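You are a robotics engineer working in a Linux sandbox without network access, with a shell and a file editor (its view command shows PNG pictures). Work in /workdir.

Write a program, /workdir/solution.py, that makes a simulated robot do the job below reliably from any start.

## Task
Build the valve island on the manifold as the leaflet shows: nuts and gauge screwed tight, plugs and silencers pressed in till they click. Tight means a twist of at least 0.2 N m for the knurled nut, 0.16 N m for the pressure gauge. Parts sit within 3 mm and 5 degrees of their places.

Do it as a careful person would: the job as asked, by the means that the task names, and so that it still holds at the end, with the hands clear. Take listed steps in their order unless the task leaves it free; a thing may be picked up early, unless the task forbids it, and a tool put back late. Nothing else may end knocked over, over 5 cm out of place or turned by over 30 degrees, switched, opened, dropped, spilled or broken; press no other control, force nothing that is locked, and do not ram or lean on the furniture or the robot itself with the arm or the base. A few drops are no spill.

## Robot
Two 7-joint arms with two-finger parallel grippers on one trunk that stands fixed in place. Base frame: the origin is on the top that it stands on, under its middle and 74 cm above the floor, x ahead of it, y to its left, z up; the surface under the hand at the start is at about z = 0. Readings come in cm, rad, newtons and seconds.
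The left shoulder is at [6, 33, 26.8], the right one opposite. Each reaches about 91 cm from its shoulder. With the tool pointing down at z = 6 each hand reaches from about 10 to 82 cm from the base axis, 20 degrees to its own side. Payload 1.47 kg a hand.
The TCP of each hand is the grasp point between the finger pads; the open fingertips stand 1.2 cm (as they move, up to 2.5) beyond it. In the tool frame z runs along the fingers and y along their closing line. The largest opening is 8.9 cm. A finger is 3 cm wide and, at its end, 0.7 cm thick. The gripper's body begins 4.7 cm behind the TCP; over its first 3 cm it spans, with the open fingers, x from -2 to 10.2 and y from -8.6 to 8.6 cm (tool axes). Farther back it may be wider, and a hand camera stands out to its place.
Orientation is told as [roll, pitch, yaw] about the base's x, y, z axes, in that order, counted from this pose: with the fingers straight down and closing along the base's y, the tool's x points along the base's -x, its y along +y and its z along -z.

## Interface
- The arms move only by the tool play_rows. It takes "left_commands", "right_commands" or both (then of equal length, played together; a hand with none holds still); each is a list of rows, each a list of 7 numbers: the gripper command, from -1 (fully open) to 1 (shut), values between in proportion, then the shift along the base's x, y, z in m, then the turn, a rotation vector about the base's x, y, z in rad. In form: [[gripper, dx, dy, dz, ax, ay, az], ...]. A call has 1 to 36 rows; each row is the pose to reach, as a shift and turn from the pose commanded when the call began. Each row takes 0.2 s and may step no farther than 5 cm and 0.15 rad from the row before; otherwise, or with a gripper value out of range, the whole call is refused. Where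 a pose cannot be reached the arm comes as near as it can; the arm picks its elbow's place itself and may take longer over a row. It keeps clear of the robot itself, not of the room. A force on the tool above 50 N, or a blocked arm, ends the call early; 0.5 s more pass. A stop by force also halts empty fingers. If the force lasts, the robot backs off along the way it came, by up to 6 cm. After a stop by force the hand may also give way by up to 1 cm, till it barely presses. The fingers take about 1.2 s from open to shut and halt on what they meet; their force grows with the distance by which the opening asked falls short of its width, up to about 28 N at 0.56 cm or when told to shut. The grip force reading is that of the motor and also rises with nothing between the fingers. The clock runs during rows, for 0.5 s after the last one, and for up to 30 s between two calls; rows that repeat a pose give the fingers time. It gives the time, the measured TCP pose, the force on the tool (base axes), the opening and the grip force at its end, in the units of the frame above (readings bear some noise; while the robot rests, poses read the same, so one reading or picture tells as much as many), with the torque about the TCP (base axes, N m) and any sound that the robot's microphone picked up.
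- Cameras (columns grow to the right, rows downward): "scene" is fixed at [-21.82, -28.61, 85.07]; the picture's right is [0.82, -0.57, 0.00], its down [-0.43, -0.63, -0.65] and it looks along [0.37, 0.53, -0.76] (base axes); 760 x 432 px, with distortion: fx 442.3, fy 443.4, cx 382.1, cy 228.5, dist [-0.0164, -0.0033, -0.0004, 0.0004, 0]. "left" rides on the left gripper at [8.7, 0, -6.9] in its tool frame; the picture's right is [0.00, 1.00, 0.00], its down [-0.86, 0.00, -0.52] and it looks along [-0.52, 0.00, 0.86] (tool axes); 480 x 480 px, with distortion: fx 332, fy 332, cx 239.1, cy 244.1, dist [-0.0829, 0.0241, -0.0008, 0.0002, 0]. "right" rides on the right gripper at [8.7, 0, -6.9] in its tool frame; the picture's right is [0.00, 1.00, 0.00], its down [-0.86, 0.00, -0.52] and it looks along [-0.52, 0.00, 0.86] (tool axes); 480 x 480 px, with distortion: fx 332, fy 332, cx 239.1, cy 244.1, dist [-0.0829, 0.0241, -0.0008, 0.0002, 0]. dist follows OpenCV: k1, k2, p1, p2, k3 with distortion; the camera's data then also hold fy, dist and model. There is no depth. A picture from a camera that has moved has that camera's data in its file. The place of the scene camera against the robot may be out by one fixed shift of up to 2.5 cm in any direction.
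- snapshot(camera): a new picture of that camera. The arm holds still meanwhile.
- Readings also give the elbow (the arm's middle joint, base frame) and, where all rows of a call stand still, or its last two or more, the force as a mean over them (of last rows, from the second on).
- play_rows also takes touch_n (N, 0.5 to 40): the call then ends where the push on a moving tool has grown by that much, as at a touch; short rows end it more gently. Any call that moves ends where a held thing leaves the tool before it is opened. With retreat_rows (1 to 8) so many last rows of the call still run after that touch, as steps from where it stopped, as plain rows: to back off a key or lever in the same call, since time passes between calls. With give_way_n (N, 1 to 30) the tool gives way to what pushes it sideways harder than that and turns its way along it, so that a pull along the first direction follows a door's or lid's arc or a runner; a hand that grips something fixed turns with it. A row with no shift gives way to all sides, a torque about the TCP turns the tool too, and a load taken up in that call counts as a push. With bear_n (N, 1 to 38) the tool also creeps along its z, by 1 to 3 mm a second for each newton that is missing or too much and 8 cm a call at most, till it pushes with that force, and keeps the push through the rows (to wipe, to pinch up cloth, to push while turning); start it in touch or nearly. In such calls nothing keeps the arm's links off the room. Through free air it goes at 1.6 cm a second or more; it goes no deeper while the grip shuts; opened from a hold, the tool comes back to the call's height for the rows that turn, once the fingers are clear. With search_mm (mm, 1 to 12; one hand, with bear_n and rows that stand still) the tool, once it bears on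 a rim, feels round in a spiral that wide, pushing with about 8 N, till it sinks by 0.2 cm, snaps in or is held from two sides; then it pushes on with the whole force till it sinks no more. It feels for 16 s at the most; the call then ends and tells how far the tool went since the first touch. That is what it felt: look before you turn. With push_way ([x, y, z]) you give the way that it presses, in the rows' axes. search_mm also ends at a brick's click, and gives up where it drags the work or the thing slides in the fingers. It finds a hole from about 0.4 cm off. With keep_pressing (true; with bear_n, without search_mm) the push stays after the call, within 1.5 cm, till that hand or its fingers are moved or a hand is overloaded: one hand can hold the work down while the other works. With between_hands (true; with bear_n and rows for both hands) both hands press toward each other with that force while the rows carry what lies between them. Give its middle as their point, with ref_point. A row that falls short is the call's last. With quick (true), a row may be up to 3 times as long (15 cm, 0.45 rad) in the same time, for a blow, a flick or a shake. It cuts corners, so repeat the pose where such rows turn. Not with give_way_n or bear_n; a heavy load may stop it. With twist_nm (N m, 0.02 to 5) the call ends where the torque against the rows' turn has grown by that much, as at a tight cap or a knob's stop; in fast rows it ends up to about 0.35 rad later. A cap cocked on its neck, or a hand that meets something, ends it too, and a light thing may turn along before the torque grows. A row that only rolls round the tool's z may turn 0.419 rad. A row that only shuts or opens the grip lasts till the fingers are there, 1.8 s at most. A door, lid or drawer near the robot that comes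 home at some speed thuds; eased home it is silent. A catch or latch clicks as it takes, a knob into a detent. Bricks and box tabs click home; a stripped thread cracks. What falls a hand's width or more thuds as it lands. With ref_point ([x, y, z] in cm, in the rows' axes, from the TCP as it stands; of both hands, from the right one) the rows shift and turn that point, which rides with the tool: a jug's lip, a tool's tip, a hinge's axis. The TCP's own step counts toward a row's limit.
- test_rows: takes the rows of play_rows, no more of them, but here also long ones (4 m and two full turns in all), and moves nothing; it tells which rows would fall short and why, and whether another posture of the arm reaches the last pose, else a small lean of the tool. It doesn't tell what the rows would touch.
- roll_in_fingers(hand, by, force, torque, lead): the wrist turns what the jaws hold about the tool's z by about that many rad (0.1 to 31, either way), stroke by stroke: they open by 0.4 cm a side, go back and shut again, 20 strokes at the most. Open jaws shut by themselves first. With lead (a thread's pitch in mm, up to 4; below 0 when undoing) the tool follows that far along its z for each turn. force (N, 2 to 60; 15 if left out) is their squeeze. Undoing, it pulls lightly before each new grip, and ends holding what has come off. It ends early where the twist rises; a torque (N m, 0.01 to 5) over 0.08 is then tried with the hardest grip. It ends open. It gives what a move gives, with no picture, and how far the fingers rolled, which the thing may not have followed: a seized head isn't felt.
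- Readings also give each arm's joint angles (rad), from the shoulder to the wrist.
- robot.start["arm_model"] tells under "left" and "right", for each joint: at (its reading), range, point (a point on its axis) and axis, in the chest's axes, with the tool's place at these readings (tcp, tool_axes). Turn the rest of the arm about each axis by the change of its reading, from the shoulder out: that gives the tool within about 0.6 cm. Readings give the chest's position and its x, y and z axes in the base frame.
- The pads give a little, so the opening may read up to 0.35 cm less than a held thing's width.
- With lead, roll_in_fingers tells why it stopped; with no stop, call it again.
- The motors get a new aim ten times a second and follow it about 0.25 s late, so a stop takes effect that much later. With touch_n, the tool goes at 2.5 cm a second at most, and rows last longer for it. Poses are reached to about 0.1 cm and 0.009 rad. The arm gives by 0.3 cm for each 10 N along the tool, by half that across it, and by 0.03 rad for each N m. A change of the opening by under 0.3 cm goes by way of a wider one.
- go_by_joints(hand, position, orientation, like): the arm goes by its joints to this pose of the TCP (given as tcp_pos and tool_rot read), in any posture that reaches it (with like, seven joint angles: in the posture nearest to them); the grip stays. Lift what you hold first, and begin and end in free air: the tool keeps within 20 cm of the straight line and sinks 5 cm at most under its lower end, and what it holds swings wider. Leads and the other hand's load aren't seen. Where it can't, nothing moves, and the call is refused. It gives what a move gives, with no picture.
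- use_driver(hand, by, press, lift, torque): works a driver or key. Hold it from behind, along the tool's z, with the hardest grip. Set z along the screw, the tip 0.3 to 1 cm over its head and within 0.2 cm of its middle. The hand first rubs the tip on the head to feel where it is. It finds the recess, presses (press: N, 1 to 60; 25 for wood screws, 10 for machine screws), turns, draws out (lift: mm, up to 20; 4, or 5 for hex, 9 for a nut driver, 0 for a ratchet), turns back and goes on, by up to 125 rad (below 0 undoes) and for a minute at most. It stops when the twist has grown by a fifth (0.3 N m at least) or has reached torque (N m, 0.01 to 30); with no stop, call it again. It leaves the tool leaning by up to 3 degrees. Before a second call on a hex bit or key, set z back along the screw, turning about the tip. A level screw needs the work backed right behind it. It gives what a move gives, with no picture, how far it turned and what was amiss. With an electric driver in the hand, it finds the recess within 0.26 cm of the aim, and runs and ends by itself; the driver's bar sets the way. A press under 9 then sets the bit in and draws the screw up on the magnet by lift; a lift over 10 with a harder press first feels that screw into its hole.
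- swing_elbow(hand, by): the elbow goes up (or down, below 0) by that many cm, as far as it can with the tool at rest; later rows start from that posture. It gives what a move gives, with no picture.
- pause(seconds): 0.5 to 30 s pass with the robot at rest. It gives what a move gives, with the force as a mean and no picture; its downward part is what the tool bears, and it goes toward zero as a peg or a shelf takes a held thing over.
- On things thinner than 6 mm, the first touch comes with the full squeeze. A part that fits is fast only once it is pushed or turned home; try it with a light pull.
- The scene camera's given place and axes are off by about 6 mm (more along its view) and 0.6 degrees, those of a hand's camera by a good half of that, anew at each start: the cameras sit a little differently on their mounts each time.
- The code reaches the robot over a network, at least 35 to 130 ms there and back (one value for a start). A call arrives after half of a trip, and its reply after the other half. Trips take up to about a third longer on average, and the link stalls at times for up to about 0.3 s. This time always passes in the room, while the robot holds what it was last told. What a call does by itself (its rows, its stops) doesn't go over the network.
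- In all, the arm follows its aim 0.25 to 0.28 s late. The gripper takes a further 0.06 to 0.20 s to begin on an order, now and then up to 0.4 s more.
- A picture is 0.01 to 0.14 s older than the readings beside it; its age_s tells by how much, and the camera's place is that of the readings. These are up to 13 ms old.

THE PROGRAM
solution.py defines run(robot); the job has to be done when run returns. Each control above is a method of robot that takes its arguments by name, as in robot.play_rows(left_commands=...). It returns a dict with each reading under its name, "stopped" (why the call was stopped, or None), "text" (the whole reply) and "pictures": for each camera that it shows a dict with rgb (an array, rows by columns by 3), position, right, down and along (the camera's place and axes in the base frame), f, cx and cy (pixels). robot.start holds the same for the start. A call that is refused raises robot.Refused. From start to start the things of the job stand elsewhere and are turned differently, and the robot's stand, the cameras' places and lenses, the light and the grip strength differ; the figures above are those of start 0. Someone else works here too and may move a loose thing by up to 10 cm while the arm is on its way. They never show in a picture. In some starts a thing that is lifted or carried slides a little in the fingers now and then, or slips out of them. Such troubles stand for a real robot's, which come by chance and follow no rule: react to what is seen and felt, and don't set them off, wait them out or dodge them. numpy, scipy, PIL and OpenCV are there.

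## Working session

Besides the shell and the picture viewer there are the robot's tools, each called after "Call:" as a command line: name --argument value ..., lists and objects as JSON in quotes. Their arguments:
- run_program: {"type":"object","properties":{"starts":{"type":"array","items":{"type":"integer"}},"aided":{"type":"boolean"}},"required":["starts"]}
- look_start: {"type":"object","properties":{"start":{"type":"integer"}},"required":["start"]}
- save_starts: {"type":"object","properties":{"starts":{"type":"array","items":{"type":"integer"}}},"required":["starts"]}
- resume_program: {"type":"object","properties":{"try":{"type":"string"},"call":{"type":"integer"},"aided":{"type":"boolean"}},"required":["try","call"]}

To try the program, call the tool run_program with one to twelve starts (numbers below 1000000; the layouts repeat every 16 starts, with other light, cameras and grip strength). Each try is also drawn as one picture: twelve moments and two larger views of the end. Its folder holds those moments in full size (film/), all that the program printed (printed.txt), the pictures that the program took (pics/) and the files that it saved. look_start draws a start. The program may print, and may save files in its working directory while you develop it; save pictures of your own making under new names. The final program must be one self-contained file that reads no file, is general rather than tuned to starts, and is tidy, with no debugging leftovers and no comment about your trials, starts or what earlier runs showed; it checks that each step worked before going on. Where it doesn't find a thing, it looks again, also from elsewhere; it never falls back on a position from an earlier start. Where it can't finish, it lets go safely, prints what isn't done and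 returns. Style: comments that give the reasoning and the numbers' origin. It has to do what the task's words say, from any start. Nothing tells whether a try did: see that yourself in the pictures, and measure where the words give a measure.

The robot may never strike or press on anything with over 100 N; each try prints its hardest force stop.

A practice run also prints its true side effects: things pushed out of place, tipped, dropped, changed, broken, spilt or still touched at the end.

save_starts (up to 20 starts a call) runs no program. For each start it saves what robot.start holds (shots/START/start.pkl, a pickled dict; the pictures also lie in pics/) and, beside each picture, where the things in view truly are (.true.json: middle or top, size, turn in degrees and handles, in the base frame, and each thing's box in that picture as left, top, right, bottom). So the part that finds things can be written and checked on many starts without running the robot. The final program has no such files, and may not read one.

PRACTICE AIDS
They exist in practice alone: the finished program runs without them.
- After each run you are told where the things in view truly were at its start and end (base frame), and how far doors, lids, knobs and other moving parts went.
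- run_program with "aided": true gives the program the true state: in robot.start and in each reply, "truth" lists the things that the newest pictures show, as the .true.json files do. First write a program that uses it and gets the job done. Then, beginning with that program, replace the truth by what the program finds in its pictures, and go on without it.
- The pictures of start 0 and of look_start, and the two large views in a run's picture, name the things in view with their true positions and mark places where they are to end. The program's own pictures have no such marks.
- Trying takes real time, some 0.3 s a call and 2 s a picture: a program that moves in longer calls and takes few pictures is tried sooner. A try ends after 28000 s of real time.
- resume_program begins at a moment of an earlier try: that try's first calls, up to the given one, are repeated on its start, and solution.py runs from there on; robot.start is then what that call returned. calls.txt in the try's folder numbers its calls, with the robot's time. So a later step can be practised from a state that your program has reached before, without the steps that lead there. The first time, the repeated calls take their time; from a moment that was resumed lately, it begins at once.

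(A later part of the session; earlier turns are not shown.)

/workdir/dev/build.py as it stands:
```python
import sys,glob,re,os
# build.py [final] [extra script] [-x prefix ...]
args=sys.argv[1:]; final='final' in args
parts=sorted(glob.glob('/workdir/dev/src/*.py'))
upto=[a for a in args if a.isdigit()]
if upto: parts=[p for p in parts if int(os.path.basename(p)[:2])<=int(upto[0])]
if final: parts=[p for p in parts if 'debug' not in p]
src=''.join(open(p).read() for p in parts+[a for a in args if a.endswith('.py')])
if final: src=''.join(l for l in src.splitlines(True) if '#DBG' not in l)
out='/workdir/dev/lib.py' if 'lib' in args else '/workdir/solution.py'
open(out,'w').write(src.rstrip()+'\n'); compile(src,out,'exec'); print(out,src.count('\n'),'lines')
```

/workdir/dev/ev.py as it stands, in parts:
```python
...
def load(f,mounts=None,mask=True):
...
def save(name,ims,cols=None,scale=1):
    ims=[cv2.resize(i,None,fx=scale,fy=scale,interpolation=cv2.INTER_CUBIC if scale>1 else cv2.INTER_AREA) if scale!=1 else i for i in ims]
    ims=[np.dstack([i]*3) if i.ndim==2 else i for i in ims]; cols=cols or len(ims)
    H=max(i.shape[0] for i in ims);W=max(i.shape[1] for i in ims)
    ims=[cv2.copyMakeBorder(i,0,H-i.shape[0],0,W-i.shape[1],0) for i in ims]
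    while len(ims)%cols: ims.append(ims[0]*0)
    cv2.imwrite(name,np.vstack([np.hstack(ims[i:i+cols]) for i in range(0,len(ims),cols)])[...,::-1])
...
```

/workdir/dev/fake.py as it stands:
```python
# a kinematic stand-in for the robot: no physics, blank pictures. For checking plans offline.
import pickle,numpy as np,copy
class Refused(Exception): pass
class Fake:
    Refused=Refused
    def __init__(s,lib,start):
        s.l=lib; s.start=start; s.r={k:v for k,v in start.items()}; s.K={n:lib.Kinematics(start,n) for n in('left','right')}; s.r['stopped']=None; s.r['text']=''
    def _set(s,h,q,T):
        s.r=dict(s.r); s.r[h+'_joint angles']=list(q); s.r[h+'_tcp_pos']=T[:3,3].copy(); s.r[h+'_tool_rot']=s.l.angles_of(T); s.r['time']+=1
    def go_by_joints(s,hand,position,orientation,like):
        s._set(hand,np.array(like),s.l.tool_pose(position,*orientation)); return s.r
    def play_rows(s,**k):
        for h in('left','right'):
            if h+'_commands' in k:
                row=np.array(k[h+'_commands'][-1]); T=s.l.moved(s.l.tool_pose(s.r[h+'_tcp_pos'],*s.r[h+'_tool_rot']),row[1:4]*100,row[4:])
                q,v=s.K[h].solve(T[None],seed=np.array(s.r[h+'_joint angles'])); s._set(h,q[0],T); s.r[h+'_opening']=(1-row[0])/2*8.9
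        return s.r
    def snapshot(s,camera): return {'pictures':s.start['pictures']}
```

```bash
cd /workdir; for d in runs/023_*; do echo $d; tail -1 $d/printed.txt; grep -hE "TROUBLE|refused|detour|shove|hemmed|SURVEY|SLIP" $d/log.txt | cut -c1-170; done; grep -v "^ *[0-9.]* *[lr] " runs/023_start65/log.txt | cut -c1-200
```

```text
runs/023_start56
done 6 512.2
  68.5 SURVEY [2, 2, 5, 1, 4, 2, 4]
 339.4    SLIP merit 0.57 [-0.01 -0.   -0.23] [ 0.   -0.01  0.  ] TRUTH off [-0.07  0.05 -0.05] dyaw 0.0 tilt 0.8/1
runs/023_start59
done 6 552.0
  82.4 SURVEY [2, 2, 4, 1, 1, 2, 3]
runs/023_start63
done 6 612.9
  68.1 SURVEY [2, 2, 5, 1, 4, 1, 4]
 113.3 TROUBLE the hand was stopped on its way to the blue valve
runs/023_start65
done None 79.0
runs/023_start66
done 6 526.9
  66.2 SURVEY [2, 2, 6, 1, 4, 2, 4]
 327.3 TROUBLE the fingers shut to 0.0 cm on the plug
   7.9    picture 0 right over
   7.9    ports (8, '[ 26.21 -20.92  -0.  ] yaw -0.1 tilt 0.0')
  10.5    picture 1 right over
  10.5    ports None
  13.5    picture 2 right over
  13.5    ports (12, '[ 25.98 -20.76  -0.  ] yaw -0.1 tilt 0.0')
  18.2    picture 3 left over
  18.2    ports None
  20.6    picture 4 left over
  20.6    ports None
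  23.7    picture 5 left over
  23.7    ports (12, '[ 26.14 -21.33  -0.  ] yaw 0.1 tilt 0.0')
  23.7 calibrated 3 of 3 [ 25.98 -20.98  -0.  ] yaw 0.0 tilt 0.0 misfit 0.06 [array([ 8.31, -0.1 , -6.51]), array([ 8.64, -0.18, -7.07])]
  23.7    fixture support 0.00 total 0.00 [array([0., 0.]), array([0., 0.]), array([0., 0.]), array([0., 0.]), array([0., 0.]), array([0., 0.])]
  23.7 leaflet None
  23.7    fixture support 0.91 total 354.06 [array([3.53, 0.66]), array([3.32, 1.  ]), array([1.37, 0.  ]), array([0., 0.]), array([0., 0.]), array([0., 0.])]
  23.7 plate [ 29.6  -54.49   0.  ] yaw 0.1 tilt 0.0
  28.3    picture 6 left over
  28.3    ports None
  31.2    picture 7 left over
  31.2    ports None
  35.0    picture 8 left over
  35.0    ports None
  39.9    picture 9 right over
  39.9    ports (8, '[ 26.   -20.93  -0.  ] yaw 0.1 tilt 0.0')
  42.6    picture 10 right over
  42.6    ports None
  45.2    picture 11 right over
  45.2    ports (12, '[ 25.99 -20.95  -0.  ] yaw -0.0 tilt 0.0')
  45.2 calibrated 5 of 5 [ 26.01 -20.97  -0.  ] yaw -0.0 tilt 0.0 misfit 0.08 [array([ 8.16, -0.14, -6.46]), array([ 8.7 , -0.03, -7.06])]
  45.2    fixture support 0.15 total 2.30 [array([2.96, 0.01]), array([-3.21,  0.  ]), array([0., 0.]), array([0., 0.]), array([0., 0.]), array([0., 0.]), array([0., 0.]), array([0., 0.]), array([0., 
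  45.2 leaflet None
  45.2 plate [ 29.58 -54.48   0.  ] yaw 0.1 tilt 0.0
  50.1    picture 12 right over
  50.1    ports (12, '[ 26.07 -20.98  -0.  ] yaw -0.0 tilt 0.0')
  53.2    picture 13 right over
  53.2    ports None
  57.5    picture 14 right over
  57.5    ports (12, '[ 25.96 -20.97  -0.  ] yaw 0.0 tilt 0.0')
  62.8    picture 15 left over
  62.8    ports None
  66.6    picture 16 left over
  66.6    ports None
  71.5    picture 17 left over
  71.5    ports (12, '[ 26.   -21.01  -0.  ] yaw -0.0 tilt 0.0')
  71.5 calibrated 8 of 8 [ 26.02 -21.    -0.  ] yaw -0.0 tilt 0.0 misfit 0.10 [array([ 8.31, -0.24, -6.55]), array([ 8.57, -0.3 , -7.17])]
  71.5    fixture support 0.13 total 1.10 [array([2.48, 0.01]), array([-3.07,  0.  ]), array([0., 0.]), array([0., 0.]), array([0., 0.]), array([0., 0.]), array([0., 0.]), array([0., 0.]), array([0., 
  71.5 leaflet None
  71.5 plate [ 29.52 -54.5    0.  ] yaw -0.1 tilt 0.0
```

View /workdir/runs/023_start65/film.png

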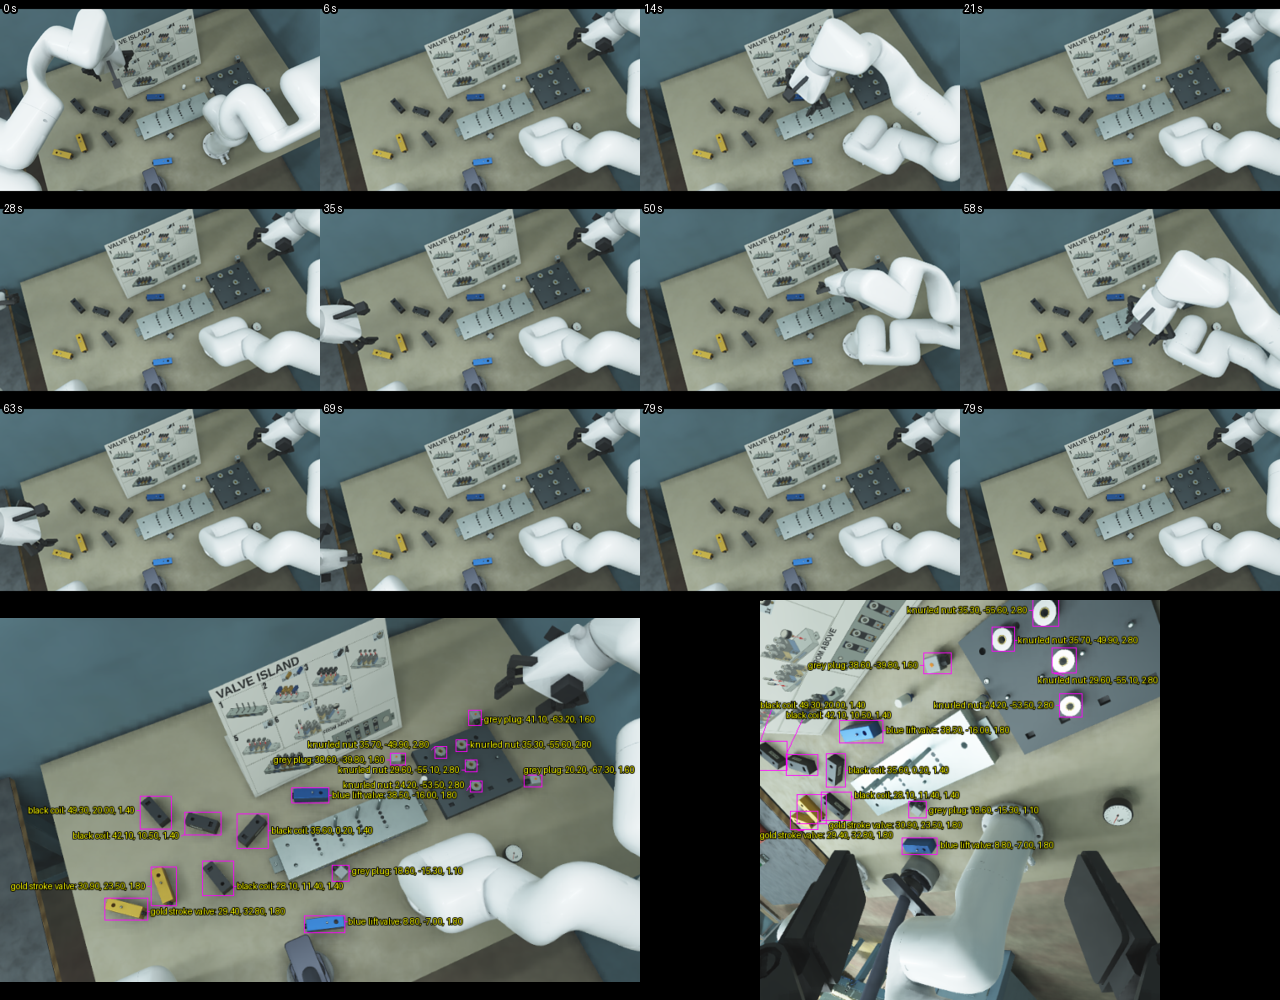

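```bash
cd /workdir && cat dev/src/30_picture* dev/src/32_colours* dev/src/38_edges* dev/src/39_match*
```

```text
# --------------------------------------------------------------------------------------
# Pictures
# --------------------------------------------------------------------------------------
# Logarithms of red, green and blue to lightness, yellowness and greenness.
OPPONENTS = np.array([[1 / 3, 1, -0.5], [1 / 3, 0, 1], [1 / 3, -1, -0.5]], np.float32)

# The corners of a solid that just encloses the ball of radius 1.
BALL = 1.13 * unit([corner for corner in itertools.product((-1, 0, 1), repeat=3) if any(corner)])


def camera_pose(data):
    pose = frame(data["right"], data["down"], data["along"], data["position"])
    pose[:3, :3] = Rotation.from_matrix(pose[:3, :3]).as_matrix()
    return pose


def sample(image, pixels):
    """An image's values between its pixels."""
    pixels = np.asarray(pixels, np.float32)
    rows = pixels if pixels.ndim == 3 else pixels.reshape(1, -1, 2)
    values = cv2.remap(image, rows, None, cv2.INTER_LINEAR, borderMode=cv2.BORDER_REPLICATE)
    return values.reshape(pixels.shape[:-1] + image.shape[2:])


class Picture:
    """A hand camera's picture with its pose and lens, and the pixels that the robot leaves clear."""

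    def __init__(self, data, tool, mount):
        self.rgb, self.tool, self.pose = data["rgb"], tool, tool @ mount
        self.focal = np.array([data["f"], data.get("fy", data["f"])])
        self.centre = np.array([data["cx"], data["cy"]])
        self.distortion = np.array(data.get("dist", np.zeros(5)), float)
        self.clear = np.zeros(self.rgb.shape[:2], np.uint8)
        self.clear[2:-30, 2:-2] = 1  # the gripper's body shows in the last rows
        # In logarithms a contrast is the same in light and in shade; the 20 keeps grain down.
        self.tones = np.log(self.rgb.astype(np.float32) + 20)

    @property
    def eye(self):
        return self.pose[:3, 3]

    def project(self, points):
        """Pixels of points in the base frame; far outside the picture for those behind it."""
        own = (np.asarray(points) - self.eye) @ self.pose[:3, :3]
        depth = np.maximum(own[..., 2], 1e-3)
        x, y = own[..., 0] / depth, own[..., 1] / depth
        r2 = np.minimum(x * x + y * y, 2.0)  # the lens formula folds back beyond the picture
        k1, k2, p1, p2, k3 = self.distortion
        radial = 1 + r2 * (k1 + r2 * (k2 + r2 * k3))
        bent = np.stack([x * radial + 2 * p1 * x * y + p2 * (r2 + 2 * x * x),
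                         y * radial + 2 * p2 * x * y + p1 * (r2 + 2 * y * y)], -1)
        return np.clip(self.centre + self.focal * bent, -2e4, 2e4)

    def on_level(self, pixels, height):
        """Where the rays through these pixels meet a level plane."""
        pixels = np.asarray(pixels, float)
        lens = np.array([[self.focal[0], 0, self.centre[0]], [0, self.focal[1], self.centre[1]],
                         [0, 0, 1]])
        straight = cv2.undistortPoints(pixels.reshape(-1, 1, 2), lens, self.distortion)[:, 0]
        rays = np.column_stack([straight, np.ones(len(straight))]) @ self.pose[:3, :3].T
        points = self.eye + rays * ((height - self.eye[2]) / np.minimum(rays[:, 2:], -1e-3))
        return points.reshape(pixels.shape[:-1] + (3,))

    def ground(self):
        """For each fourth pixel, the point of the table's plane that it looks at."""
        height, width = self.clear.shape
        return self.on_level(np.dstack(np.meshgrid(np.arange(2, width, 4), np.arange(2, height, 4))), 0)

    def level_view(self, low, high, height, step):
        """Pixels that show a grid (x down, y across) on a level plane, and the grid's points."""
        x, y = np.meshgrid(*(np.arange(a, b, step) for a, b in zip(low, high)), indexing="ij")
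        points = np.stack([x, y, np.full_like(x, height)], -1).astype(np.float32)
        return self.project(points), points

    def shows(self, pixels):
        return sample(self.clear, pixels) > 0

    def scale_at(self, point):
        """Pixels to the cm at a point."""
        return self.focal[0] / max((point - self.eye) @ self.pose[:3, 2], 1.0)

    def hide(self, balls):
        """Marks the pixels behind some balls (rows of x, y, z and radius) as not clear."""
        corners = balls[:, None, :3] + balls[:, None, 3:] * BALL
        depths = (corners - self.eye) @ self.pose[:3, 2]
        for outline, depth in zip(self.project(corners), depths):
            if (depth > 1.0).sum() > 13:
                hull = cv2.convexHull(np.round(outline[depth > 1.0]).astype(np.int32))
                cv2.fillConvexPoly(self.clear, hull, 0)

    def balance(self, expected, last):
        """Takes all colours relative to the table's nearby, which rids them of the camera's
        cast and exposure and of broad shadows, and rates them as each material.

        `expected` tells what each pixel should show. Returns the table's colour; where too
        little of it shows, that is the `last` one of this camera.
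        """
        colours = cv2.GaussianBlur(self.tones, (0, 0), 0.7) @ OPPONENTS
        on_table, on_plate = ((expected == MATERIAL[name]) & (self.clear > 0) for name in ("table", "plate"))
        table = last
        if on_table.mean() > 0.04 or last is None:
            # The table is the yellowest of the broad surfaces: close in on it from that side.
            chosen = colours[on_table if on_table.any() else ~on_table][::16]
            table = chosen[np.argsort(chosen[:, 1])[int(0.7 * len(chosen))]]
            for _ in range(4):
                table = np.median(chosen[np.abs(chosen - table)[:, 1] < 0.07], 0)
        self.colours = colours - local_colour(colours, on_table, table)
        self.costs = np.dstack([material_cost(self.colours, name).astype(np.float16) for name in MATERIALS])
        self.costs[..., MATERIAL["table"]] = ground_cost(self.colours)
        if on_plate.sum() > 400:  # a nut is often only a little lighter than the plate next to it
            plate = local_colour(colours, on_plate, np.median(colours[on_plate], 0))
            self.costs[..., MATERIAL["plate"]] = ground_cost(colours - plate)
        return table


# Lightness, yellowness and greenness of each material against the table: (mean, spread).
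MATERIALS = {
    "table": ((0.0, 0.0, 0.0), (0.10, 0.018, 0.012)),
    "paper": ((0.2, -0.13, -0.04), (0.22, 0.035, 0.02)),
    "plate": ((-0.4, -0.28, -0.03), (0.2, 0.04, 0.02)),
    "metal": ((0.22, -0.185, -0.033), (0.3, 0.06, 0.028)),
    "steel": ((-0.6, -0.23, -0.03), (0.28, 0.045, 0.018)),
    "white": ((0.22, -0.138, -0.03), (0.28, 0.028, 0.02)),
    "label": ((-0.25, -0.08, -0.005), (0.28, 0.04, 0.013)),
    "grey": ((-0.08, -0.16, -0.02), (0.33, 0.055, 0.017)),
    "black": ((-0.58, -0.15, -0.037), (0.28, 0.065, 0.018)),
    "hole": ((-1.0, -0.2, -0.07), (0.24, 0.3, 0.05)),
    "gold": ((-0.15, 0.56, 0.155), (0.32, 0.18, 0.07)),
    "brass": ((-0.3, 0.16, 0.04), (0.42, 0.14, 0.04)),
    "blue": ((-0.35, -0.82, -0.02), (0.3, 0.29, 0.045)),
    "navy": ((-0.5, -0.36, -0.06), (0.25, 0.18, 0.025)),
    "orange": ((0.0, 0.5, -0.02), (0.18, 0.3, 0.055)),
}
SHADE = ((-0.35, -0.015, 0.0), (0.25, 0.025, 0.015))
# Glossy parts turn pale where they mirror a lamp.
GLARE = {"gold": ((0.3, 0.15, 0.02), (0.15, 0.15, 0.05)), "black": ((0.0, -0.17, -0.04), (0.2, 0.04, 0.015))}
MATERIAL = {name: index for index, name in enumerate(MATERIALS)}
UNKNOWN = len(MATERIALS)


def colour_cost(colours, mean, spread):
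    """Minus the log likelihood of each colour, with long tails."""
    off = (colours - np.float32(mean)) / np.float32(spread)
    return 4 * np.log1p(np.einsum("...i,...i", off, off) / 8) + float(np.log(spread).sum())


def ground_cost(colours):
    """The same for an even surface that the colours are relative to, in light or in shade."""
    return np.minimum(colour_cost(colours, *MATERIALS["table"]), colour_cost(colours, *SHADE) + 0.5)


def material_cost(colours, name):
    cost = colour_cost(colours, *MATERIALS[name])
    return np.minimum(cost, colour_cost(colours, *GLARE[name]) + 2) if name in GLARE else cost


def local_colour(colours, likely, usual):
    """How the colour of a broad surface drifts over the picture, from where it likely shows."""
    small, likely = colours[2::4, 2::4], likely[2::4, 2::4]
    nearby = np.broadcast_to(usual, small.shape)
    for spread in ((0.6, 0.04, 0.04), (0.3, 0.03, 0.03)):
        weight = likely * np.exp(-0.5 * (((small - nearby) / spread) ** 2).sum(-1))
        total = cv2.GaussianBlur(np.dstack([weight[..., None] * (small - usual), weight]), (0, 0), 6)
        nearby = usual + total[..., :3] / (total[..., 3:] + 0.01)
    return cv2.resize(nearby.astype(np.float32), colours.shape[1::-1])


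# --------------------------------------------------------------------------------------
# Fitting a shape's edges to pictures, which gives its pose to a fraction of a pixel
# --------------------------------------------------------------------------------------
ON_LEVEL = np.diag([1.0, 1.0, 0, 0, 0, 0.3])[[0, 1, 5]]  # what a thing at rest is free to do


def find_edges(picture, points, runs, reach):
    """Seeks the clearest edge within `reach` pixels across each point of a model's edge.

    Returns the directions searched, how far off the edges are, and how clear (0 to 1).
    """
    pixels = picture.project(points)
    along = unit(picture.project(points + 0.01 * runs) - pixels)
    across = along[:, ::-1] * (1, -1)
    steps = np.arange(-reach - 1.5, reach + 1.6, 0.5)
    line = pixels[:, None] + steps[:, None] * across[:, None]
    colours = sum(sample(picture.tones, line + side * along[:, None]) for side in (-1.2, 0, 1.2)) / 3
    slope = np.linalg.norm(colours[:, 4:] - colours[:, :-4], axis=-1)
    before, here, after, steps = slope[:, :-2], slope[:, 1:-1], slope[:, 2:], steps[3:-3]
    peaks = (here >= before) & (here > after)
    merit = peaks * np.sqrt(here) * np.exp(-0.5 * (steps / reach) ** 2)
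    best = np.arange(len(points)), merit.argmax(1)
    bend = np.maximum(2 * here[best] - before[best] - after[best], 1e-6)
    offsets = steps[best[1]] + 0.25 * np.clip((after[best] - before[best]) / bend, -1, 1)
    return across, offsets, peaks[best] * np.clip((here[best] - 0.04) / 0.16, 0, 1)


def fit_edges(shape, pose, pictures, freedom=ON_LEVEL, reaches=(4, 3, 2, 1.5, 1.5)):
    """Moves a pose till the shape's edges lie on the pictures' edges.

    Each row of `freedom` is a likely shift and turn (base axes, about the shape's middle).
    Returns the pose and the share of the edges that the pictures confirm.
    """
    total, support = np.zeros(len(freedom)), 0.0
    for reach in reaches:
        middle, rows = apply(pose, shape.middle), []
        for picture in pictures:
            points, runs, lengths = shape.edges(pose, picture)
            if len(points):
                across, offsets, clear = find_edges(picture, points, runs, reach)
                motions = freedom[:, None, :3] + np.cross(freedom[:, None, 3:], points - middle)
                flows = (picture.project(points + 0.01 * motions) - picture.project(points)) / 0.01
                spans = np.linalg.norm(picture.project(points + lengths[:, None] * runs)
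                                       - picture.project(points), axis=1)
                rows.append(((flows * across).sum(-1).T, offsets, clear, spans))
        if not rows:
            return pose, 0.0
        rates, offsets, clear, spans = (np.concatenate(column) for column in zip(*rows))
        step = np.zeros(len(freedom))
        for tolerance in reach * np.array([0.7, 0.45, 0.3, 0.3]):
            misfit = offsets - rates @ step
            # Errors are shared along an edge: 10 pixels of it count as one reading.
            weights = clear * spans / 10 / (1 + (misfit / tolerance) ** 2) ** 2 / 0.4 ** 2
            step = np.linalg.solve(rates.T @ (weights[:, None] * rates) + np.eye(len(freedom)),
                                   rates.T @ (weights * offsets) - total)
        total += step
        change = step @ freedom
        pose = shift(change[:3]) @ turn_about(middle, change[3:]) @ pose
        support = np.average(clear * (np.abs(offsets - rates @ step) < 0.9), weights=spans + 1e-9)
    return pose, support


# --------------------------------------------------------------------------------------
# Recognising things by their colours
# --------------------------------------------------------------------------------------
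class Evidence:
    """By how much each material explains each pixel better than what is expected there."""

    def __init__(self, picture, expected):
        self.picture = picture
        self.known = known = (expected != UNKNOWN) & (picture.clear > 0)
        costs = picture.costs.astype(np.float32)
        present = np.take_along_axis(costs, np.where(known, expected, 0)[..., None], 2)
        # No pixel counts for more than 4 either way: glare and shade spoil some of them.
        present = np.minimum(present, costs.min(-1, keepdims=True) + 4)
        self.gains = np.maximum(present - costs, -4) * known[..., None]

    def cut_out(self, point, radius, scale):
        """The gains round a point, scaled; and the pixel at that cut-out's corner."""
        half = math.ceil(radius * self.picture.scale_at(point) * scale)
        corner = self.picture.project(point) - half / scale
        size = round((2 * half + 1) / scale)
        left, top = np.clip(np.round(corner + 0.5 - 0.5 / scale), -size, 480).astype(int)
        window = np.zeros((size, size, len(MATERIALS)), np.float32)
        inside = self.gains[max(top, 0):max(top + size, 0), max(left, 0):max(left + size, 0)]
        window[max(-top, 0):, max(-left, 0):][:inside.shape[0], :inside.shape[1]] = inside
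        layers = [cv2.resize(window[..., i:i + 4], (2 * half + 1,) * 2, interpolation=cv2.INTER_AREA)
                  for i in range(0, len(MATERIALS), 4)]
        return np.dstack(layers), corner

    def score(self, shape, pose):
        """What a shape at a pose gains in all (times cm2) and per pixel, and the share in view."""
        picture = self.picture
        canvas = np.zeros_like(picture.clear)
        shape.paint(canvas, pose, picture, 1 + np.arange(len(shape.prisms)))
        rows, columns = np.nonzero((canvas > 0) & self.known)
        prisms = canvas[rows, columns] - 1
        gains = self.gains[rows, columns, shape.materials[prisms]]
        density = picture.scale_at(apply(pose, shape.middle))
        # Small marks tell one end from the other, so they count more once they show sharply.
        marks = (gains - self.gains[rows, columns, shape.materials[0]]) @ shape.marks[prisms]
        whole = cv2.contourArea(cv2.convexHull(picture.project(apply(pose, shape.corners)).astype(np.float32)))
        return ((gains.sum() + np.clip(density / 4 - 1, 0, 3) * marks) / density ** 2,
                gains.sum() / max(len(rows), 1), min(len(rows) / max(0.85 * whole, 1), 1.0))

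    def match(self, shape, poses, pixel, reach):
        """Slides each of some poses on its level, within `reach` cm of where it shows at a pixel.

        Returns (score, pose) for the best place of each.
        """
        picture = self.picture
        middles = apply(poses, shape.middle)
        aims = np.array([picture.on_level(pixel, height) for height in middles[:, 2]])
        poses, density = shift(aims - middles) @ poses, picture.scale_at(aims[0])
        scale = min(1.0, 16 / (shape.radius * density))  # 32 pixels across tell enough
        gains, corner = self.cut_out(aims[0], 1.5 * shape.radius + reach, scale)
        size, steps = len(gains), math.ceil(reach * density * scale)
        slides = np.mgrid[-steps:steps + 1, -steps:steps + 1].reshape(2, -1).T
        jumps = (slides @ (size, 1)) * len(MATERIALS)
        found = []
        for pose, aim in zip(poses, aims):
            canvas = np.full((size - 2 * steps,) * 2, UNKNOWN, np.uint8)
            shape.paint(canvas, pose, picture, shape.materials, corner + steps / scale, scale)
            rows, columns = np.nonzero(canvas != UNKNOWN)
            index = ((rows + steps) * size + columns + steps) * len(MATERIALS) + canvas[rows, columns]
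            scores = gains.ravel()[jumps[:, None] + index].sum(1)
            there = picture.on_level(pixel + slides[scores.argmax(), ::-1] / scale, aim[2])
            found.append((scores.max() / (scale * density) ** 2, shift(there - aim) @ pose))
        return found

    def guesses(self, pixel, levels, kinds):
        """Rough (score, kind, pose) of the parts that may show round a pixel, the best first."""
        there = self.picture.on_level(pixel, levels[0] + 1.5)
        density, found = self.picture.scale_at(there), []
        for kind in kinds:
            # Skip a kind whose own colours could not make a good match, or the best, here.
            shape = kind.shape
            scale = min(1.0, 8 / (shape.radius * density))
            gains = np.maximum(self.cut_out(there, 1.3 * shape.radius, scale)[0], 0) / (scale * density) ** 2
            bound = min(gains[..., shape.materials].max(-1).sum(),
                        np.minimum(gains.sum((0, 1)), 4 * shape.areas).sum())
            if bound < max([0.6 * shape.radius ** 2] + [0.7 * guess[0] for guess in found]):
                continue
            for level, poses in itertools.product(levels, kind.guesses):
                matches = self.match(shape, shift((0, 0, level)) @ poses, pixel, 0.5 * shape.radius + 0.3)
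                scores = np.array([score for score, _ in matches])
                peaks = np.flatnonzero((scores >= np.roll(scores, 1)) & (scores >= np.roll(scores, -1)))
                # Parts are mostly upright, so those guesses go to the front.
                favour = 1.25 if poses is kind.guesses[0] else 1.0
                found += [(favour * scores[i], kind, matches[i][1])
                          for i in peaks[np.argsort(-scores[peaks])[:3]]]
        return sorted(found, key=lambda guess: -guess[0])

    def judge(self, kind, pose):
        """Fits a guess to the edges. Returns its merit, and the part if it is good enough."""
        picture, shape = self.picture, kind.shape
        middle = apply(pose, shape.middle)
        density = picture.scale_at(middle)
        if shape.radius > 3:  # the ends of a long part are too far off for the edges to catch
            poses = np.array([turn_about(middle, yaw * Z) @ pose for yaw in (-0.1, -0.05, 0, 0.05, 0.1)])
            pose = max(self.match(shape, poses, picture.project(middle), 0.6), key=lambda m: m[0])[1]
        reach = max(2.0, 0.3 * density)
        pose, support = fit_edges(shape, pose, [picture], reaches=(reach, 0.7 * reach, 2, 1.5, 1.5))
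        total, mean, share = self.score(shape, pose)
        # Being upright settles the near ties of coarse pictures.
        merit = total + 2 * shape.edges(pose, picture)[2].sum() * (support - 0.22)
        merit *= 1 + 1.5 * (tilt_of(pose) < 0.01) / density
        log('      guess', kind.name, log_pose(pose), 'total', total, 'mean', mean, 'share', share, 'sup', support, 'merit', merit) if _VERBOSE else None  #DBG
        if share < 0.5 or support < 0.38 or mean * support < 0.6 * kind.contrast:
            return merit, None
        part = Part(kind, pose, density * share ** 3 * min(support / 0.6, 1) ** 2)
        part.quality = (mean, share, support)  #DBG
        return merit, part

    def identify(self, pixel, levels, kinds=KINDS, expected=None):
        """The part that best explains what shows round a pixel, lying on one of these levels."""
        guesses = self.guesses(pixel, levels, kinds)
        tries = [(kind, pose) for score, kind, pose in guesses[:10] if score > 0.6 * guesses[0][0]]
        if expected is not None:
            tries.append((expected.kind, expected.pose))
        return max([(0.0, None)] + [self.judge(*guess) for guess in tries], key=lambda found: found[0])[1]

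    def surprises(self, pixel_size):
        """Pixels at the middles of the patches that the room does not explain, largest first."""
        odd = (self.gains[..., MATERIAL["metal"]:].max(-1) > 2.5).astype(np.uint8)
        disc = cv2.getStructuringElement(cv2.MORPH_ELLIPSE, (max(3, int(0.6 / pixel_size) | 1),) * 2)
        _, _, stats, middles = cv2.connectedComponentsWithStats(cv2.morphologyEx(odd, cv2.MORPH_OPEN, disc))
        areas = stats[1:, cv2.CC_STAT_AREA] * pixel_size ** 2
        return [middles[1 + i] for i in np.argsort(-areas) if areas[i] > 1.1]


def find_fixture(shape, yaws, evidences):
    """The pose of a large thing on the table that the pictures together support best."""
    def total(pose):
        return sum(evidence.score(shape, pose)[0] for evidence in evidences)

    candidates = []
    for evidence in evidences:
        likeness = cv2.blur(evidence.gains[..., shape.materials[-1]], (61, 61))
        pixel = np.array(np.unravel_index(likeness.argmax(), likeness.shape)[::-1], float)
        if likeness.max() > 0.5:
            for reach in (0.7 * shape.radius, 0.2 * shape.radius):
                pose = max(evidence.match(shape, turn(Z, yaws), pixel, reach), key=lambda m: m[0])[1]
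                pixel = evidence.picture.project(apply(pose, shape.middle))
            candidates.append(pose)
    if not candidates:
        return None
    pose = max(candidates, key=total)
    best = total(pose)
    for step in (4, 2, 1, 1):  # the perspective shifts with the place, so climb in all pictures
        for change in itertools.chain(*[np.vstack([np.eye(3), -np.eye(3)]) * step] * 3):
            trial = pose @ flat(change[0], change[1], 0, change[2] / shape.radius)
            if total(trial) > best:
                pose, best = trial, total(trial)
    pictures = [evidence.picture for evidence in evidences]
    pose, support = fit_edges(shape, pose, pictures, reaches=(8, 5, 3, 2, 2))
    log('   fixture support', support, 'total', total(pose) / len(evidences), [np.array(e.score(shape, pose)[1:]) for e in evidences])  #DBG
    return pose if support > 0.2 else None
```

```bash
cd /workdir && cat dev/src/40_room* dev/src/35_kinds*; cat dev/ev.py; cat /tmp/g1.py
```

```text
# --------------------------------------------------------------------------------------
# What is known of the room
# --------------------------------------------------------------------------------------
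MAP_LOW, MAP_HIGH = np.array([-8, -110]), np.array([110, 110])  # the map has cells of 1 cm
SHARP = 10.0  # pixels to the cm that tell a part's ends apart and place it well enough to grasp


class Room:
    """The table, the fixed things on it and the parts, as the pictures have shown them."""

    def __init__(self, right_limit):
        self.bare = np.zeros(MAP_HIGH - MAP_LOW, bool)  # cells seen to be table
        self.low, self.high = np.array([0.0, -40.0]), np.array([62.0, 40.0])  # round the arms' feet
        self.right_limit = right_limit
        self.manifold = self.plate = self.leaflet = None
        self.parts = []

    def on_table(self, points, margin=0.0):
        return ((points[..., :2] > self.low + margin) & (points[..., :2] < self.high - margin)).all(-1)

    def map_table(self, picture):
        """Widens the known table by what a picture shows of it."""
        pixels, _ = picture.level_view(MAP_LOW, MAP_HIGH, 0, 1)
        like = (np.abs(picture.colours) < (0.5, 0.06, 0.035)).all(-1).astype(np.uint8)
        cells = (sample(like, np.round(pixels)) > 0) & picture.shows(pixels)
        self.bare |= ndimage.binary_opening(cells, np.ones((5, 5)))
        # The floor has the table's colour, so take the edge that several lines across agree on.
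        for axis, lines in enumerate((self.bare.T, self.bare)):
            lines = lines[lines.sum(1) > 15]
            if len(lines):
                first, last = lines.argmax(1), lines.shape[1] - 1 - lines[:, ::-1].argmax(1)
                self.low[axis] = min(self.low[axis], MAP_LOW[axis] + np.percentile(first, 35))
                self.high[axis] = max(self.high[axis], MAP_LOW[axis] + np.percentile(last, 65))

    def solids(self, without=()):
        """What the arms have to keep clear of. Walls may stand at the far and the right edge."""
        solids = FIXED_BODY + [
            Solid.between((-99, -200, -9), (200, 200, 0), 0.12),
            Solid.between((self.high[0], -200, 0), (200, 200, 200), 1.0),
            Solid.between((-99, -200, 0), (200, min(self.right_limit, self.low[1]), 200), 0.0)]
        if self.leaflet is None:  # the tallest thing, 26 cm, may still be anywhere
            return solids + [Solid.between((20, -200, 0), (200, 200, 28), 0.0),
                             Solid.between((-99, -200, 0), (20, 200, 12), 0.0)]
        solids += [Solid.between((0, -21.3, 0), (8, 21.3, 30.2), 0.7, self.leaflet @ CARD),
                   Solid.between((8, -21.3, 0), (19.3, 21.3, 14), 0.7, self.leaflet),
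                   Solid.between((0, -21.3, 0), (19.3, 21.3, 0.2), 0.7, self.leaflet)]
        if self.plate is not None:  # pins stand 0.6 cm out of it
            solids.append(Solid.between((-9.5, -10.5, 0), (9.5, 10.5, PLATE_TOP + 0.55), 0.12, self.plate))
        if self.manifold is not None:
            solids += [Solid.between((-5.2, -18, 0), (5.2, 17.6, MANIFOLD_TOP), 0.12, self.manifold),
                       Solid.between((-1.9, -20.4, 0), (1.9, 20, 1.1), 0.15, self.manifold)]
            solids += [Solid.between((STUD_X - 0.4, y - 0.4, 0), (STUD_X + 0.4, y + 0.4, STUD_TOP), 0.15,
                                     self.manifold, cylinder=True) for y in STATIONS]
        return solids + [part.solid() for part in self.parts if part not in without]

    def expected(self, picture, parts=(), hidden=()):
        """The material that each pixel should show with these parts; unknown on hidden fixtures."""
        canvas = np.where(self.on_table(picture.ground(), 1.5), MATERIAL["table"], UNKNOWN)
        canvas = canvas.astype(np.uint8).repeat(4, 0).repeat(4, 1)
        for shape, pose in ((LEAFLET_SHAPE, self.leaflet), (PLATE_SHAPE, self.plate),
                            (MANIFOLD_SHAPE, self.manifold)):
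            if pose is not None:
                values = [UNKNOWN] * len(shape.prisms) if shape in hidden else shape.materials
                shape.paint(canvas, pose, picture, values)
        for part in parts:  # with a rim of 3 pixels for its blur and the error of its pose
            cover = np.zeros_like(canvas)
            part.kind.shape.paint(cover, part.pose, picture, [1] * len(part.kind.shape.prisms))
            canvas[cv2.dilate(cover, np.ones((7, 7))) > 0] = UNKNOWN
        return canvas

    def evidence(self, picture, without=()):
        """Evidence for parts other than the known ones, or for those left out."""
        parts = [part for part in self.parts if part not in without]
        return Evidence(picture, self.expected(picture, parts, (LEAFLET_SHAPE, MANIFOLD_SHAPE)))

    def levels(self, picture, pixel):
        """The heights on which something that shows at a pixel may lie."""
        if self.plate is None:
            return [0.0]
        inside = -np.max(np.abs(apply(inverse(self.plate), picture.on_level(pixel, 3.0))[:2]) - (9.5, 10.5))
        return [PLATE_TOP] * bool(inside > -1.5) + [0.0] * bool(inside < 2.0)

    def fits_in(self, part, without=None):
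        """Whether a part would lie clear of the fixed things and the other parts."""
        inner = part.middle + 0.6 * (apply(part.pose, part.kind.shape.corners) - part.middle)
        inner[:, 2] = part.middle[2]
        return all((solid.distance(inner) + solid.gap).min() > 0 for solid in self.solids([without])
                   if solid.half[2] < 50)

    def observe(self, picture, afresh=()):
        """Brings the loose parts up to date with a picture: any of them may have been moved."""
        for part in [part for part in self.parts if not part.fitted]:
            pixel, density = picture.project(part.middle), picture.scale_at(part.middle)
            if np.abs(pixel - picture.centre).max() > 240:
                continue
            evidence = self.evidence(picture, [part])
            _, mean, share = evidence.score(part.kind.shape, part.pose)
            doubtful = (share > 0.6 and mean < part.kind.contrast
                        and fit_edges(part.kind.shape, part.pose, [picture])[1] < 0.45)
            if share > 0.6 and (part in afresh or doubtful or density * share ** 3 > 1.3 * part.sharpness):
                found = evidence.identify(pixel, self.levels(picture, pixel), expected=part)
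                if found is not None and found.kind is part.kind and self.fits_in(found, part):
                    elsewhere = np.linalg.norm(found.middle - part.middle) > 0.4
                    if elsewhere or doubtful or found.sharpness > min(part.sharpness, SHARP):
                        part.pose, part.sharpness = found.pose, found.sharpness
                        part.quality = found.quality  #DBG
                elif doubtful or found is not None and found.sharpness > part.sharpness:
                    log('   gone', part.kind.name, part.middle, mean, share, found and found.kind.name)  #DBG
                    self.parts.remove(part)

        tried, evidence = [], self.evidence(picture)
        size = 1 / picture.scale_at(picture.on_level(picture.centre, 2.0))
        while len(tried) < 30:
            pixel = next((pixel for pixel in evidence.surprises(size)
                          if all(np.linalg.norm(pixel - other) * size > 1.0 for other in tried)), None)
            if pixel is None:
                break
            tried.append(pixel)
            found = evidence.identify(pixel, self.levels(picture, pixel))
            if found is not None and self.fits_in(found):
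                log('   new', found.kind.name, found.middle, log_pose(found.pose)[-22:], np.array(found.quality), found.sharpness)  #DBG
                self.parts.append(found)
                evidence = self.evidence(picture)


# --------------------------------------------------------------------------------------
# The parts
# --------------------------------------------------------------------------------------
def leaning(angle):
    """Which way is down, in its own frame, for a part that has tipped toward its x."""
    return math.sin(angle) * X - math.cos(angle) * Z


class Kind:
    """A kind of part: its looks, and the ways in which it can lie (upright first, then on end)."""

    def __init__(self, name, shape, count, downs, round_=False, contrast=1.0):
        self.name, self.shape, self.count, self.round = name, shape, count, round_
        self.contrast = contrast  # how well its colours stand out, as against the other kinds'
        self.rests = []
        for down in [-Z] + downs:
            pose = np.eye(4)
            pose[:3, :3] = Rotation.align_vectors([-Z], [down])[0].as_matrix()
            self.rests.append(shift((0, 0, -apply(pose, shape.corners)[:, 2].min())) @ pose)
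        self.guesses = [turn(Z, self.yaws(rest, 24)) @ rest for rest in self.rests]
        low, size = shape.corners.min(0), np.ptp(shape.corners, axis=0)
        counts = np.ceil(size / 1.8).astype(int)
        centres = low + (np.indices(counts).reshape(3, -1).T + 0.5) * size / counts
        self.balls = np.insert(centres, 3, 0.4 * np.linalg.norm(size / counts), axis=1)

    def yaws(self, pose, count):
        """Turns about the vertical that make a difference to a part that lies like this."""
        return [0.0] if self.round and abs(pose[2, 2]) > 0.99 else np.arange(count) * math.tau / count

    def solid(self, pose, gap):
        corners = self.shape.corners
        return Solid.between(corners.min(0), corners.max(0), gap, pose, cylinder=self.round)


BLUE_VALVE, GOLD_VALVE = (Kind(f"{colour} valve", valve_shape(colour), 2, [X, Y, -Y, leaning(-3.03)])
                          for colour in ("blue", "gold"))
COIL = Kind("coil", COIL_SHAPE, 4, [X, Y, -Y, -X, Z])
GAUGE = Kind("gauge", GAUGE_SHAPE, 1, [X, Z, leaning(0.92)], round_=True)
PLUG = Kind("plug", PLUG_SHAPE, 4, [X, Y, -Y, Z, -X, leaning(-0.63), leaning(0.75)])
SILENCER = Kind("silencer", SILENCER_SHAPE, 2, [X, Z], round_=True)
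NUT = Kind("nut", NUT_SHAPE, 4, [X, Z], round_=True, contrast=0.3)
KINDS = (BLUE_VALVE, GOLD_VALVE, COIL, GAUGE, PLUG, SILENCER, NUT)


class Part:
    """A part where it was last seen or left."""

    def __init__(self, kind, pose, sharpness=0.0):
        self.kind, self.pose = kind, pose
        self.sharpness = sharpness  # pixels to the cm of the picture that the pose comes from
        self.fitted = False
        self.moves = 0  # how often it has been set down elsewhere
        self.in_the_way = False  # whether it has to be moved before the building goes on

    @property
    def middle(self):
        return apply(self.pose, self.kind.shape.middle)

    def solid(self):
        """A pose is good to about three pixels."""
        return self.kind.solid(self.pose, 0.15 if self.fitted else min(3 / max(self.sharpness, 1), 0.6))


# helpers for offline evaluation
import sys,glob,pickle,time,os; sys.path.insert(0,'/workdir/dev')
from lib import *
import lib
lib._LOG[0]=open('/tmp/ev_log.txt','w')
class Stub: pass
_cells={}
def cell_for(f):
    dd=os.path.dirname(f)
    if dd not in _cells:
        c=Stub(); c.robot=Stub(); c.robot.start=c.reply=pickle.load(open(dd+'/start.pkl','rb')); c.hands=[Hand(c,'left'),Hand(c,'right')]; _cells[dd]=c
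    return _cells[dd]
def load(f,mounts=None,mask=True):
    d=pickle.load(open(f,'rb')); p=dict(d['pic']); p['rgb']=cv2.imdecode(p['rgb'],1); h=d['cam']
    if h=='scene': P=Picture(p,camera_pose(p),np.eye(4))
    else:
        tool=tool_pose(d[h+'_tcp_pos'],*d[h+'_tool_rot'])
        P=Picture(p,tool,inverse(tool)@d['pose'] if mounts is None else mounts[h])
        if mask:
            c=cell_for(f); c.reply=d

            c.hands[h=='right'].hide_robot(P)
    P.d=d; P.hand=h; P.truth=d['truth']; P.f=f; return P
def save(name,ims,cols=None,scale=1):
    ims=[cv2.resize(i,None,fx=scale,fy=scale,interpolation=cv2.INTER_CUBIC if scale>1 else cv2.INTER_AREA) if scale!=1 else i for i in ims]
    ims=[np.dstack([i]*3) if i.ndim==2 else i for i in ims]; cols=cols or len(ims)
    H=max(i.shape[0] for i in ims);W=max(i.shape[1] for i in ims)
    ims=[cv2.copyMakeBorder(i,0,H-i.shape[0],0,W-i.shape[1],0) for i in ims]
    while len(ims)%cols: ims.append(ims[0]*0)
    cv2.imwrite(name,np.vstack([np.hstack(ims[i:i+cols]) for i in range(0,len(ims),cols)])[...,::-1])
def load_old(f):
    d=pickle.load(open(f,'rb')); h=d['cam']; tool=tool_pose(d[h+'_tcp_pos'],*d[h+'_tool_rot'])
    v=np.array({'left':[0.009,-0.054,-0.135,-0.003,0.005,-0.003],'right':[0.447,0.196,0.67,-0.005,-0.002,0.001]}[h])
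    m=frame((0,1,0),unit((-.856,0,-.517)),unit((-.517,0,.856)),(8.65,0,-6.93))@shift(v[:3])@turn_by(v[3:])
    P=Picture(d['pictures'][h],tool,m); P.d=d; P.hand=h; P.truth=d.get('truth'); P.f=f; return P
def overlay(P,shape,pose,size=300,span=None,colour=(255,0,255),gain=1.0,txt=None):
    mid=apply(pose,shape.middle); c=P.project(mid); half=span or 1.1*shape.radius*P.focal[0]/np.linalg.norm(mid-P.eye); s=size/2/half
    M=np.array([[s,0,size/2-s*c[0]],[0,s,size/2-s*c[1]]]); im=cv2.warpAffine(P.rgb,M,(size,size),flags=cv2.INTER_CUBIC)
    if gain!=1: im=(255*(im/255.)**(1/gain)).astype(np.uint8)
    pts=shape.edges(pose,P)[0]
    if len(pts):
        for q in P.project(pts)@M[:,:2].T+M[:,2]: cv2.circle(im,tuple(np.round(q*8).astype(int)),5,colour,-1,cv2.LINE_AA,3)
    if txt: cv2.putText(im,txt,(2,12),0,0.42,(255,255,0),1)
    return im
def kind_of(t):
    for k in KINDS:
        w=k.name.split()
        if all(x in t['name'] for x in w): return k
def compare(parts,truth):
    out=[]; used=set()
    for t in truth:
        k=kind_of(t)
        if k is None: continue
        near=sorted(parts,key=lambda p:np.linalg.norm(p.middle[:2]-t['centre'][:2]))[:1]
        if not near or np.linalg.norm(near[0].middle[:2]-t['centre'][:2])>2: out.append('MISS %s %s'%(k.name,t['centre'])); continue
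        p=near[0]; used.add(id(p)); e=p.middle-t['centre']; dy=math.degrees(wrap(yaw_of(p.pose)-math.radians(t['yaw']+90)))
        bad=p.kind is not k or abs(math.degrees(tilt_of(p.pose))-t['tilt'])>10 or (not k.round and t['tilt']<2 and abs(dy)>10) or np.abs(e).max()>0.6
        if bad: out.append('BAD %s as %s e%s dyaw %.0f tilt %.0f/%d'%(k.name,p.kind.name,e,dy,math.degrees(tilt_of(p.pose)),t['tilt']))
    return out+['extra %s %s t%.0f'%(p.kind.name,p.middle,math.degrees(tilt_of(p.pose))) for p in parts if id(p) not in used]
def all_truth(Ps):
    out=[]
    for P in Ps:
        for t in P.truth:
            if not any(u['name']==t['name'] and np.linalg.norm(np.subtract(u['centre'],t['centre']))<0.5 for u in out): out.append(t)
    return out
DIRS=sorted(glob.glob('/workdir/runs/01[67]_start*'))
def room_of(d):
    R=Room(-46.5); R.manifold,R.plate,R.leaflet,R.low,R.high,R.right_limit,mounts=pickle.load(open(d+'/room.pkl','rb'))
    if os.path.exists(d+'/fix.pkl'): R.plate,R.leaflet=pickle.load(open(d+'/fix.pkl','rb'))
    R.low=np.array([-8,R.manifold[1,3]-65]); R.high=R.manifold[:2,3]+(47.5,65); return R,mounts
def pics_of(d,pat='p*.pkl'):
    R,mounts=room_of(d); last={}; out=[]
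    for f in sorted(glob.glob(d+'/p[0-9]*.pkl')):
        import fnmatch
        want=any(fnmatch.fnmatch(os.path.basename(f),p) for p in pat.split(','))
        if not want and (len(last)==2 or 'over' not in f): continue
        P=load(f,mounts); last[P.hand]=P.balance(R.expected(P),last.get(P.hand))
        if want: out.append(P)
    return R,out
def aim_of(P,d=18): return apply(P.pose,(0,0,d))
def true_pose(t):
    k=kind_of(t); T=flat(0,0,0,math.radians(t['yaw']+90)); m=apply(T,k.shape.middle); lvl=2.0 if t['centre'][2]-k.shape.middle[2]>1 else 0.0
    return k,shift((t['centre'][0]-m[0],t['centre'][1]-m[1],lvl))@T
import sys; sys.path.insert(0,'/workdir/dev')
from ev import *
from fake import Fake
def setup2(d):
    st=pickle.load(open(d+'/start.pkl','rb')); F=Fake(lib,st); c=Cell(F); R=c.room
    R.manifold,R.plate,R.leaflet,R.low,R.high,R.right_limit,m=pickle.load(open(d+'/room.pkl','rb'))
    for h in c.hands: h.mount=m[h.name]
    for h in c.hands:
        q=h.parking_place(); F._set(h.name,q,h.arm.forward(q)[0]); c.reply=F.r; h.aim=h.pose; h.parked=True
    return c,R
if __name__=='__main__':
  import glob
  for d in sorted(glob.glob('/workdir/runs/020_start*')):
    try: c,R=setup2(d)
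    except Exception as e: print(d,e); continue
    p=apply(R.manifold,(0,-15,0)); print(d[-2:],R.manifold[:2,3],p[:2],[np.linalg.norm(p-h.arm.foot).round(1) for h in c.hands], R.low, R.right_limit)
```

```bash
cd /workdir && export OMP_NUM_THREADS=1 OPENBLAS_NUM_THREADS=1 && python dev/build.py lib && cat dev/src/33_shapes* | sed -n 95,151p; cat > /tmp/k1.py <<'EOF'
import sys; sys.path.insert(0,'/workdir/dev')
from ev import *
fs=sorted(glob.glob('/workdir/runs/023_start65/p0*.pkl'))
Ps=[load(f) for f in fs]
save('/tmp/a.png',[P.rgb for P in Ps],6,0.5)
EOF
rm -f /tmp/a.png; python /tmp/k1.py
```

```text
/workdir/dev/lib.py 2682 lines
        depth = np.zeros(len(self.prisms), int)
        depth[order] = 1 + np.arange(len(order))
        canvas = np.zeros_like(picture.clear)
        self.paint(canvas, pose, picture, depth)
        pixels = picture.project(points)
        keep = (outline | (one & self.sharp)) & picture.shows(pixels)
        keep &= sample(canvas, np.round(pixels)) <= depth[self.owners]
        return points[keep], self.runs[keep] @ pose[:3, :3].T, self.lengths[keep]


# A part's frame: upright as it is fitted, the origin under its body, x away from the robot.
def valve_shape(colour):
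    return Shape(block(colour, (0, 0, 0), Z, 2.98, 8.36, 2.56, rounding=0.07),
                 rod("hole", (2.4, 0, 2.98), Z, 0, 0.92), rod("hole", (2.4, 0, 0), -Z, 0, 0.92),
                 rod("grey", (0.4, 0, 2.98), Z, 0.42, 0.46),
                 *(rod("black", (-4.18, 0, z), -X, 0.46, 0.87) for z in (0.8, 2.2)))


COIL_SHAPE = Shape(block("black", (0, 0, 0), Z, 2.75, 7.58, 2.79),
                   rod("hole", (2.2, 0, 2.75), Z, 0, 0.86), rod("hole", (2.2, 0, 0), -Z, 0, 0.86),
                   block("hole", (-2.4, 0, 2.75), Z, 0, 0.88, 1.27),
                   *(block("label", (1.0, y, 1.4), y * Y, 0, 1.0, 3.05) for y in (-1.4, 1.4)))
PLUG_SHAPE = Shape(block("grey", (0, 0, 0.78), Z, 2.39, 2.4, 2.2, rounding=0.19),
                   block("black", (0, 0, 0.78), -Z, 0.78, 0.75, 1.15),
                   rod("black", (-1.2, 0, 2.0), -X, 1.07, 1.39, sides=6),
                   rod("orange", (0, 0, 3.17), Z, 0, 0.58))
NUT_SHAPE = Shape(rod("steel", (0, 0, 0.5), Z, 1.1, 2.64), rod("metal", (0, 0, 0.5), -Z, 0, 2.64),
                  rod("steel", (0, 0, 0.5), -Z, 0.5, 1.6), rod("brass", (0, 0, 0), -Z, 0, 1.16),
                  *(rod(material, (0, 0, 1.6), Z, 0, diameter)
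                    for material, diameter in (("metal", 2.64), ("brass", 1.16), ("brass", 0.82))))
SILENCER_SHAPE = Shape(rod("white", (0, 0, 1.73), Z, 2.45, 1.6), rod("white", (0, 0, 4.18), Z, 0.28, 1.34),
                       rod("navy", (0, 0, 1.73), -Z, 0.35, 1.6), rod("navy", (0, 0, 1.38), -Z, 1.38, 0.74))
GAUGE_SHAPE = Shape(rod("black", (0, 0, 1.92), Z, 1.96, 4.2, rounding=0.17),
                    rod("white", (0, 0, 3.88), Z, 0, 3.88), rod("brass", (0, 0, 1.92), -Z, 0.72, 1.4),
                    rod("brass", (0, 0, 1.2), -Z, 1.2, 0.96))

MANIFOLD_TOP = 2.8
STATIONS = (8.4, 2.8, -2.8, -8.4)
STUD_X, STUD_TOP = 2.4, 9.8
PORTS = [(x, y) for y in STATIONS for x in (-1.2, 0, 1.2)]
SILENCER_HOLES = [(2.6, 14.8), (-2.6, 14.8)]
GAUGE_HOLE = (0, -15.0)


MANIFOLD_SHAPE = Shape(block("metal", (0, -0.2, 0), Z, MANIFOLD_TOP, 10.4, 35.6),
                       *(block("metal", (0, y - 0.2, 0.3), y * Y, 2.4, 0.6, 3.8) for y in (-17.8, 17.8)),
                       *(rod("steel", (STUD_X, y, MANIFOLD_TOP), Z, 7.0, 0.8) for y in STATIONS),
                       *(rod("steel", (x, y, MANIFOLD_TOP), Z, 0, 1.1)
                         for x, y in PORTS + SILENCER_HOLES + [GAUGE_HOLE]), spacing=1.0)
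PLATE_TOP = 2.0
PLATE_SHAPE = Shape(block("black", (0, 0, 0), Z, PLATE_TOP, 19.0, 21.0),
                    block("plate", (0, 0, PLATE_TOP), Z, 0, 19.0, 21.0), spacing=1.0)
CARD = turn(Y, 0.52)  # the leaflet leans back from its lower edge
LEAFLET_SHAPE = Shape(Prism("paper", frame(X, Z, -Y, (0, 21.3, 0)),
                            np.array([(0, 0), (19.3, 0), 30.2 * CARD[::2, 2]]), 42.6), spacing=1.5)
```

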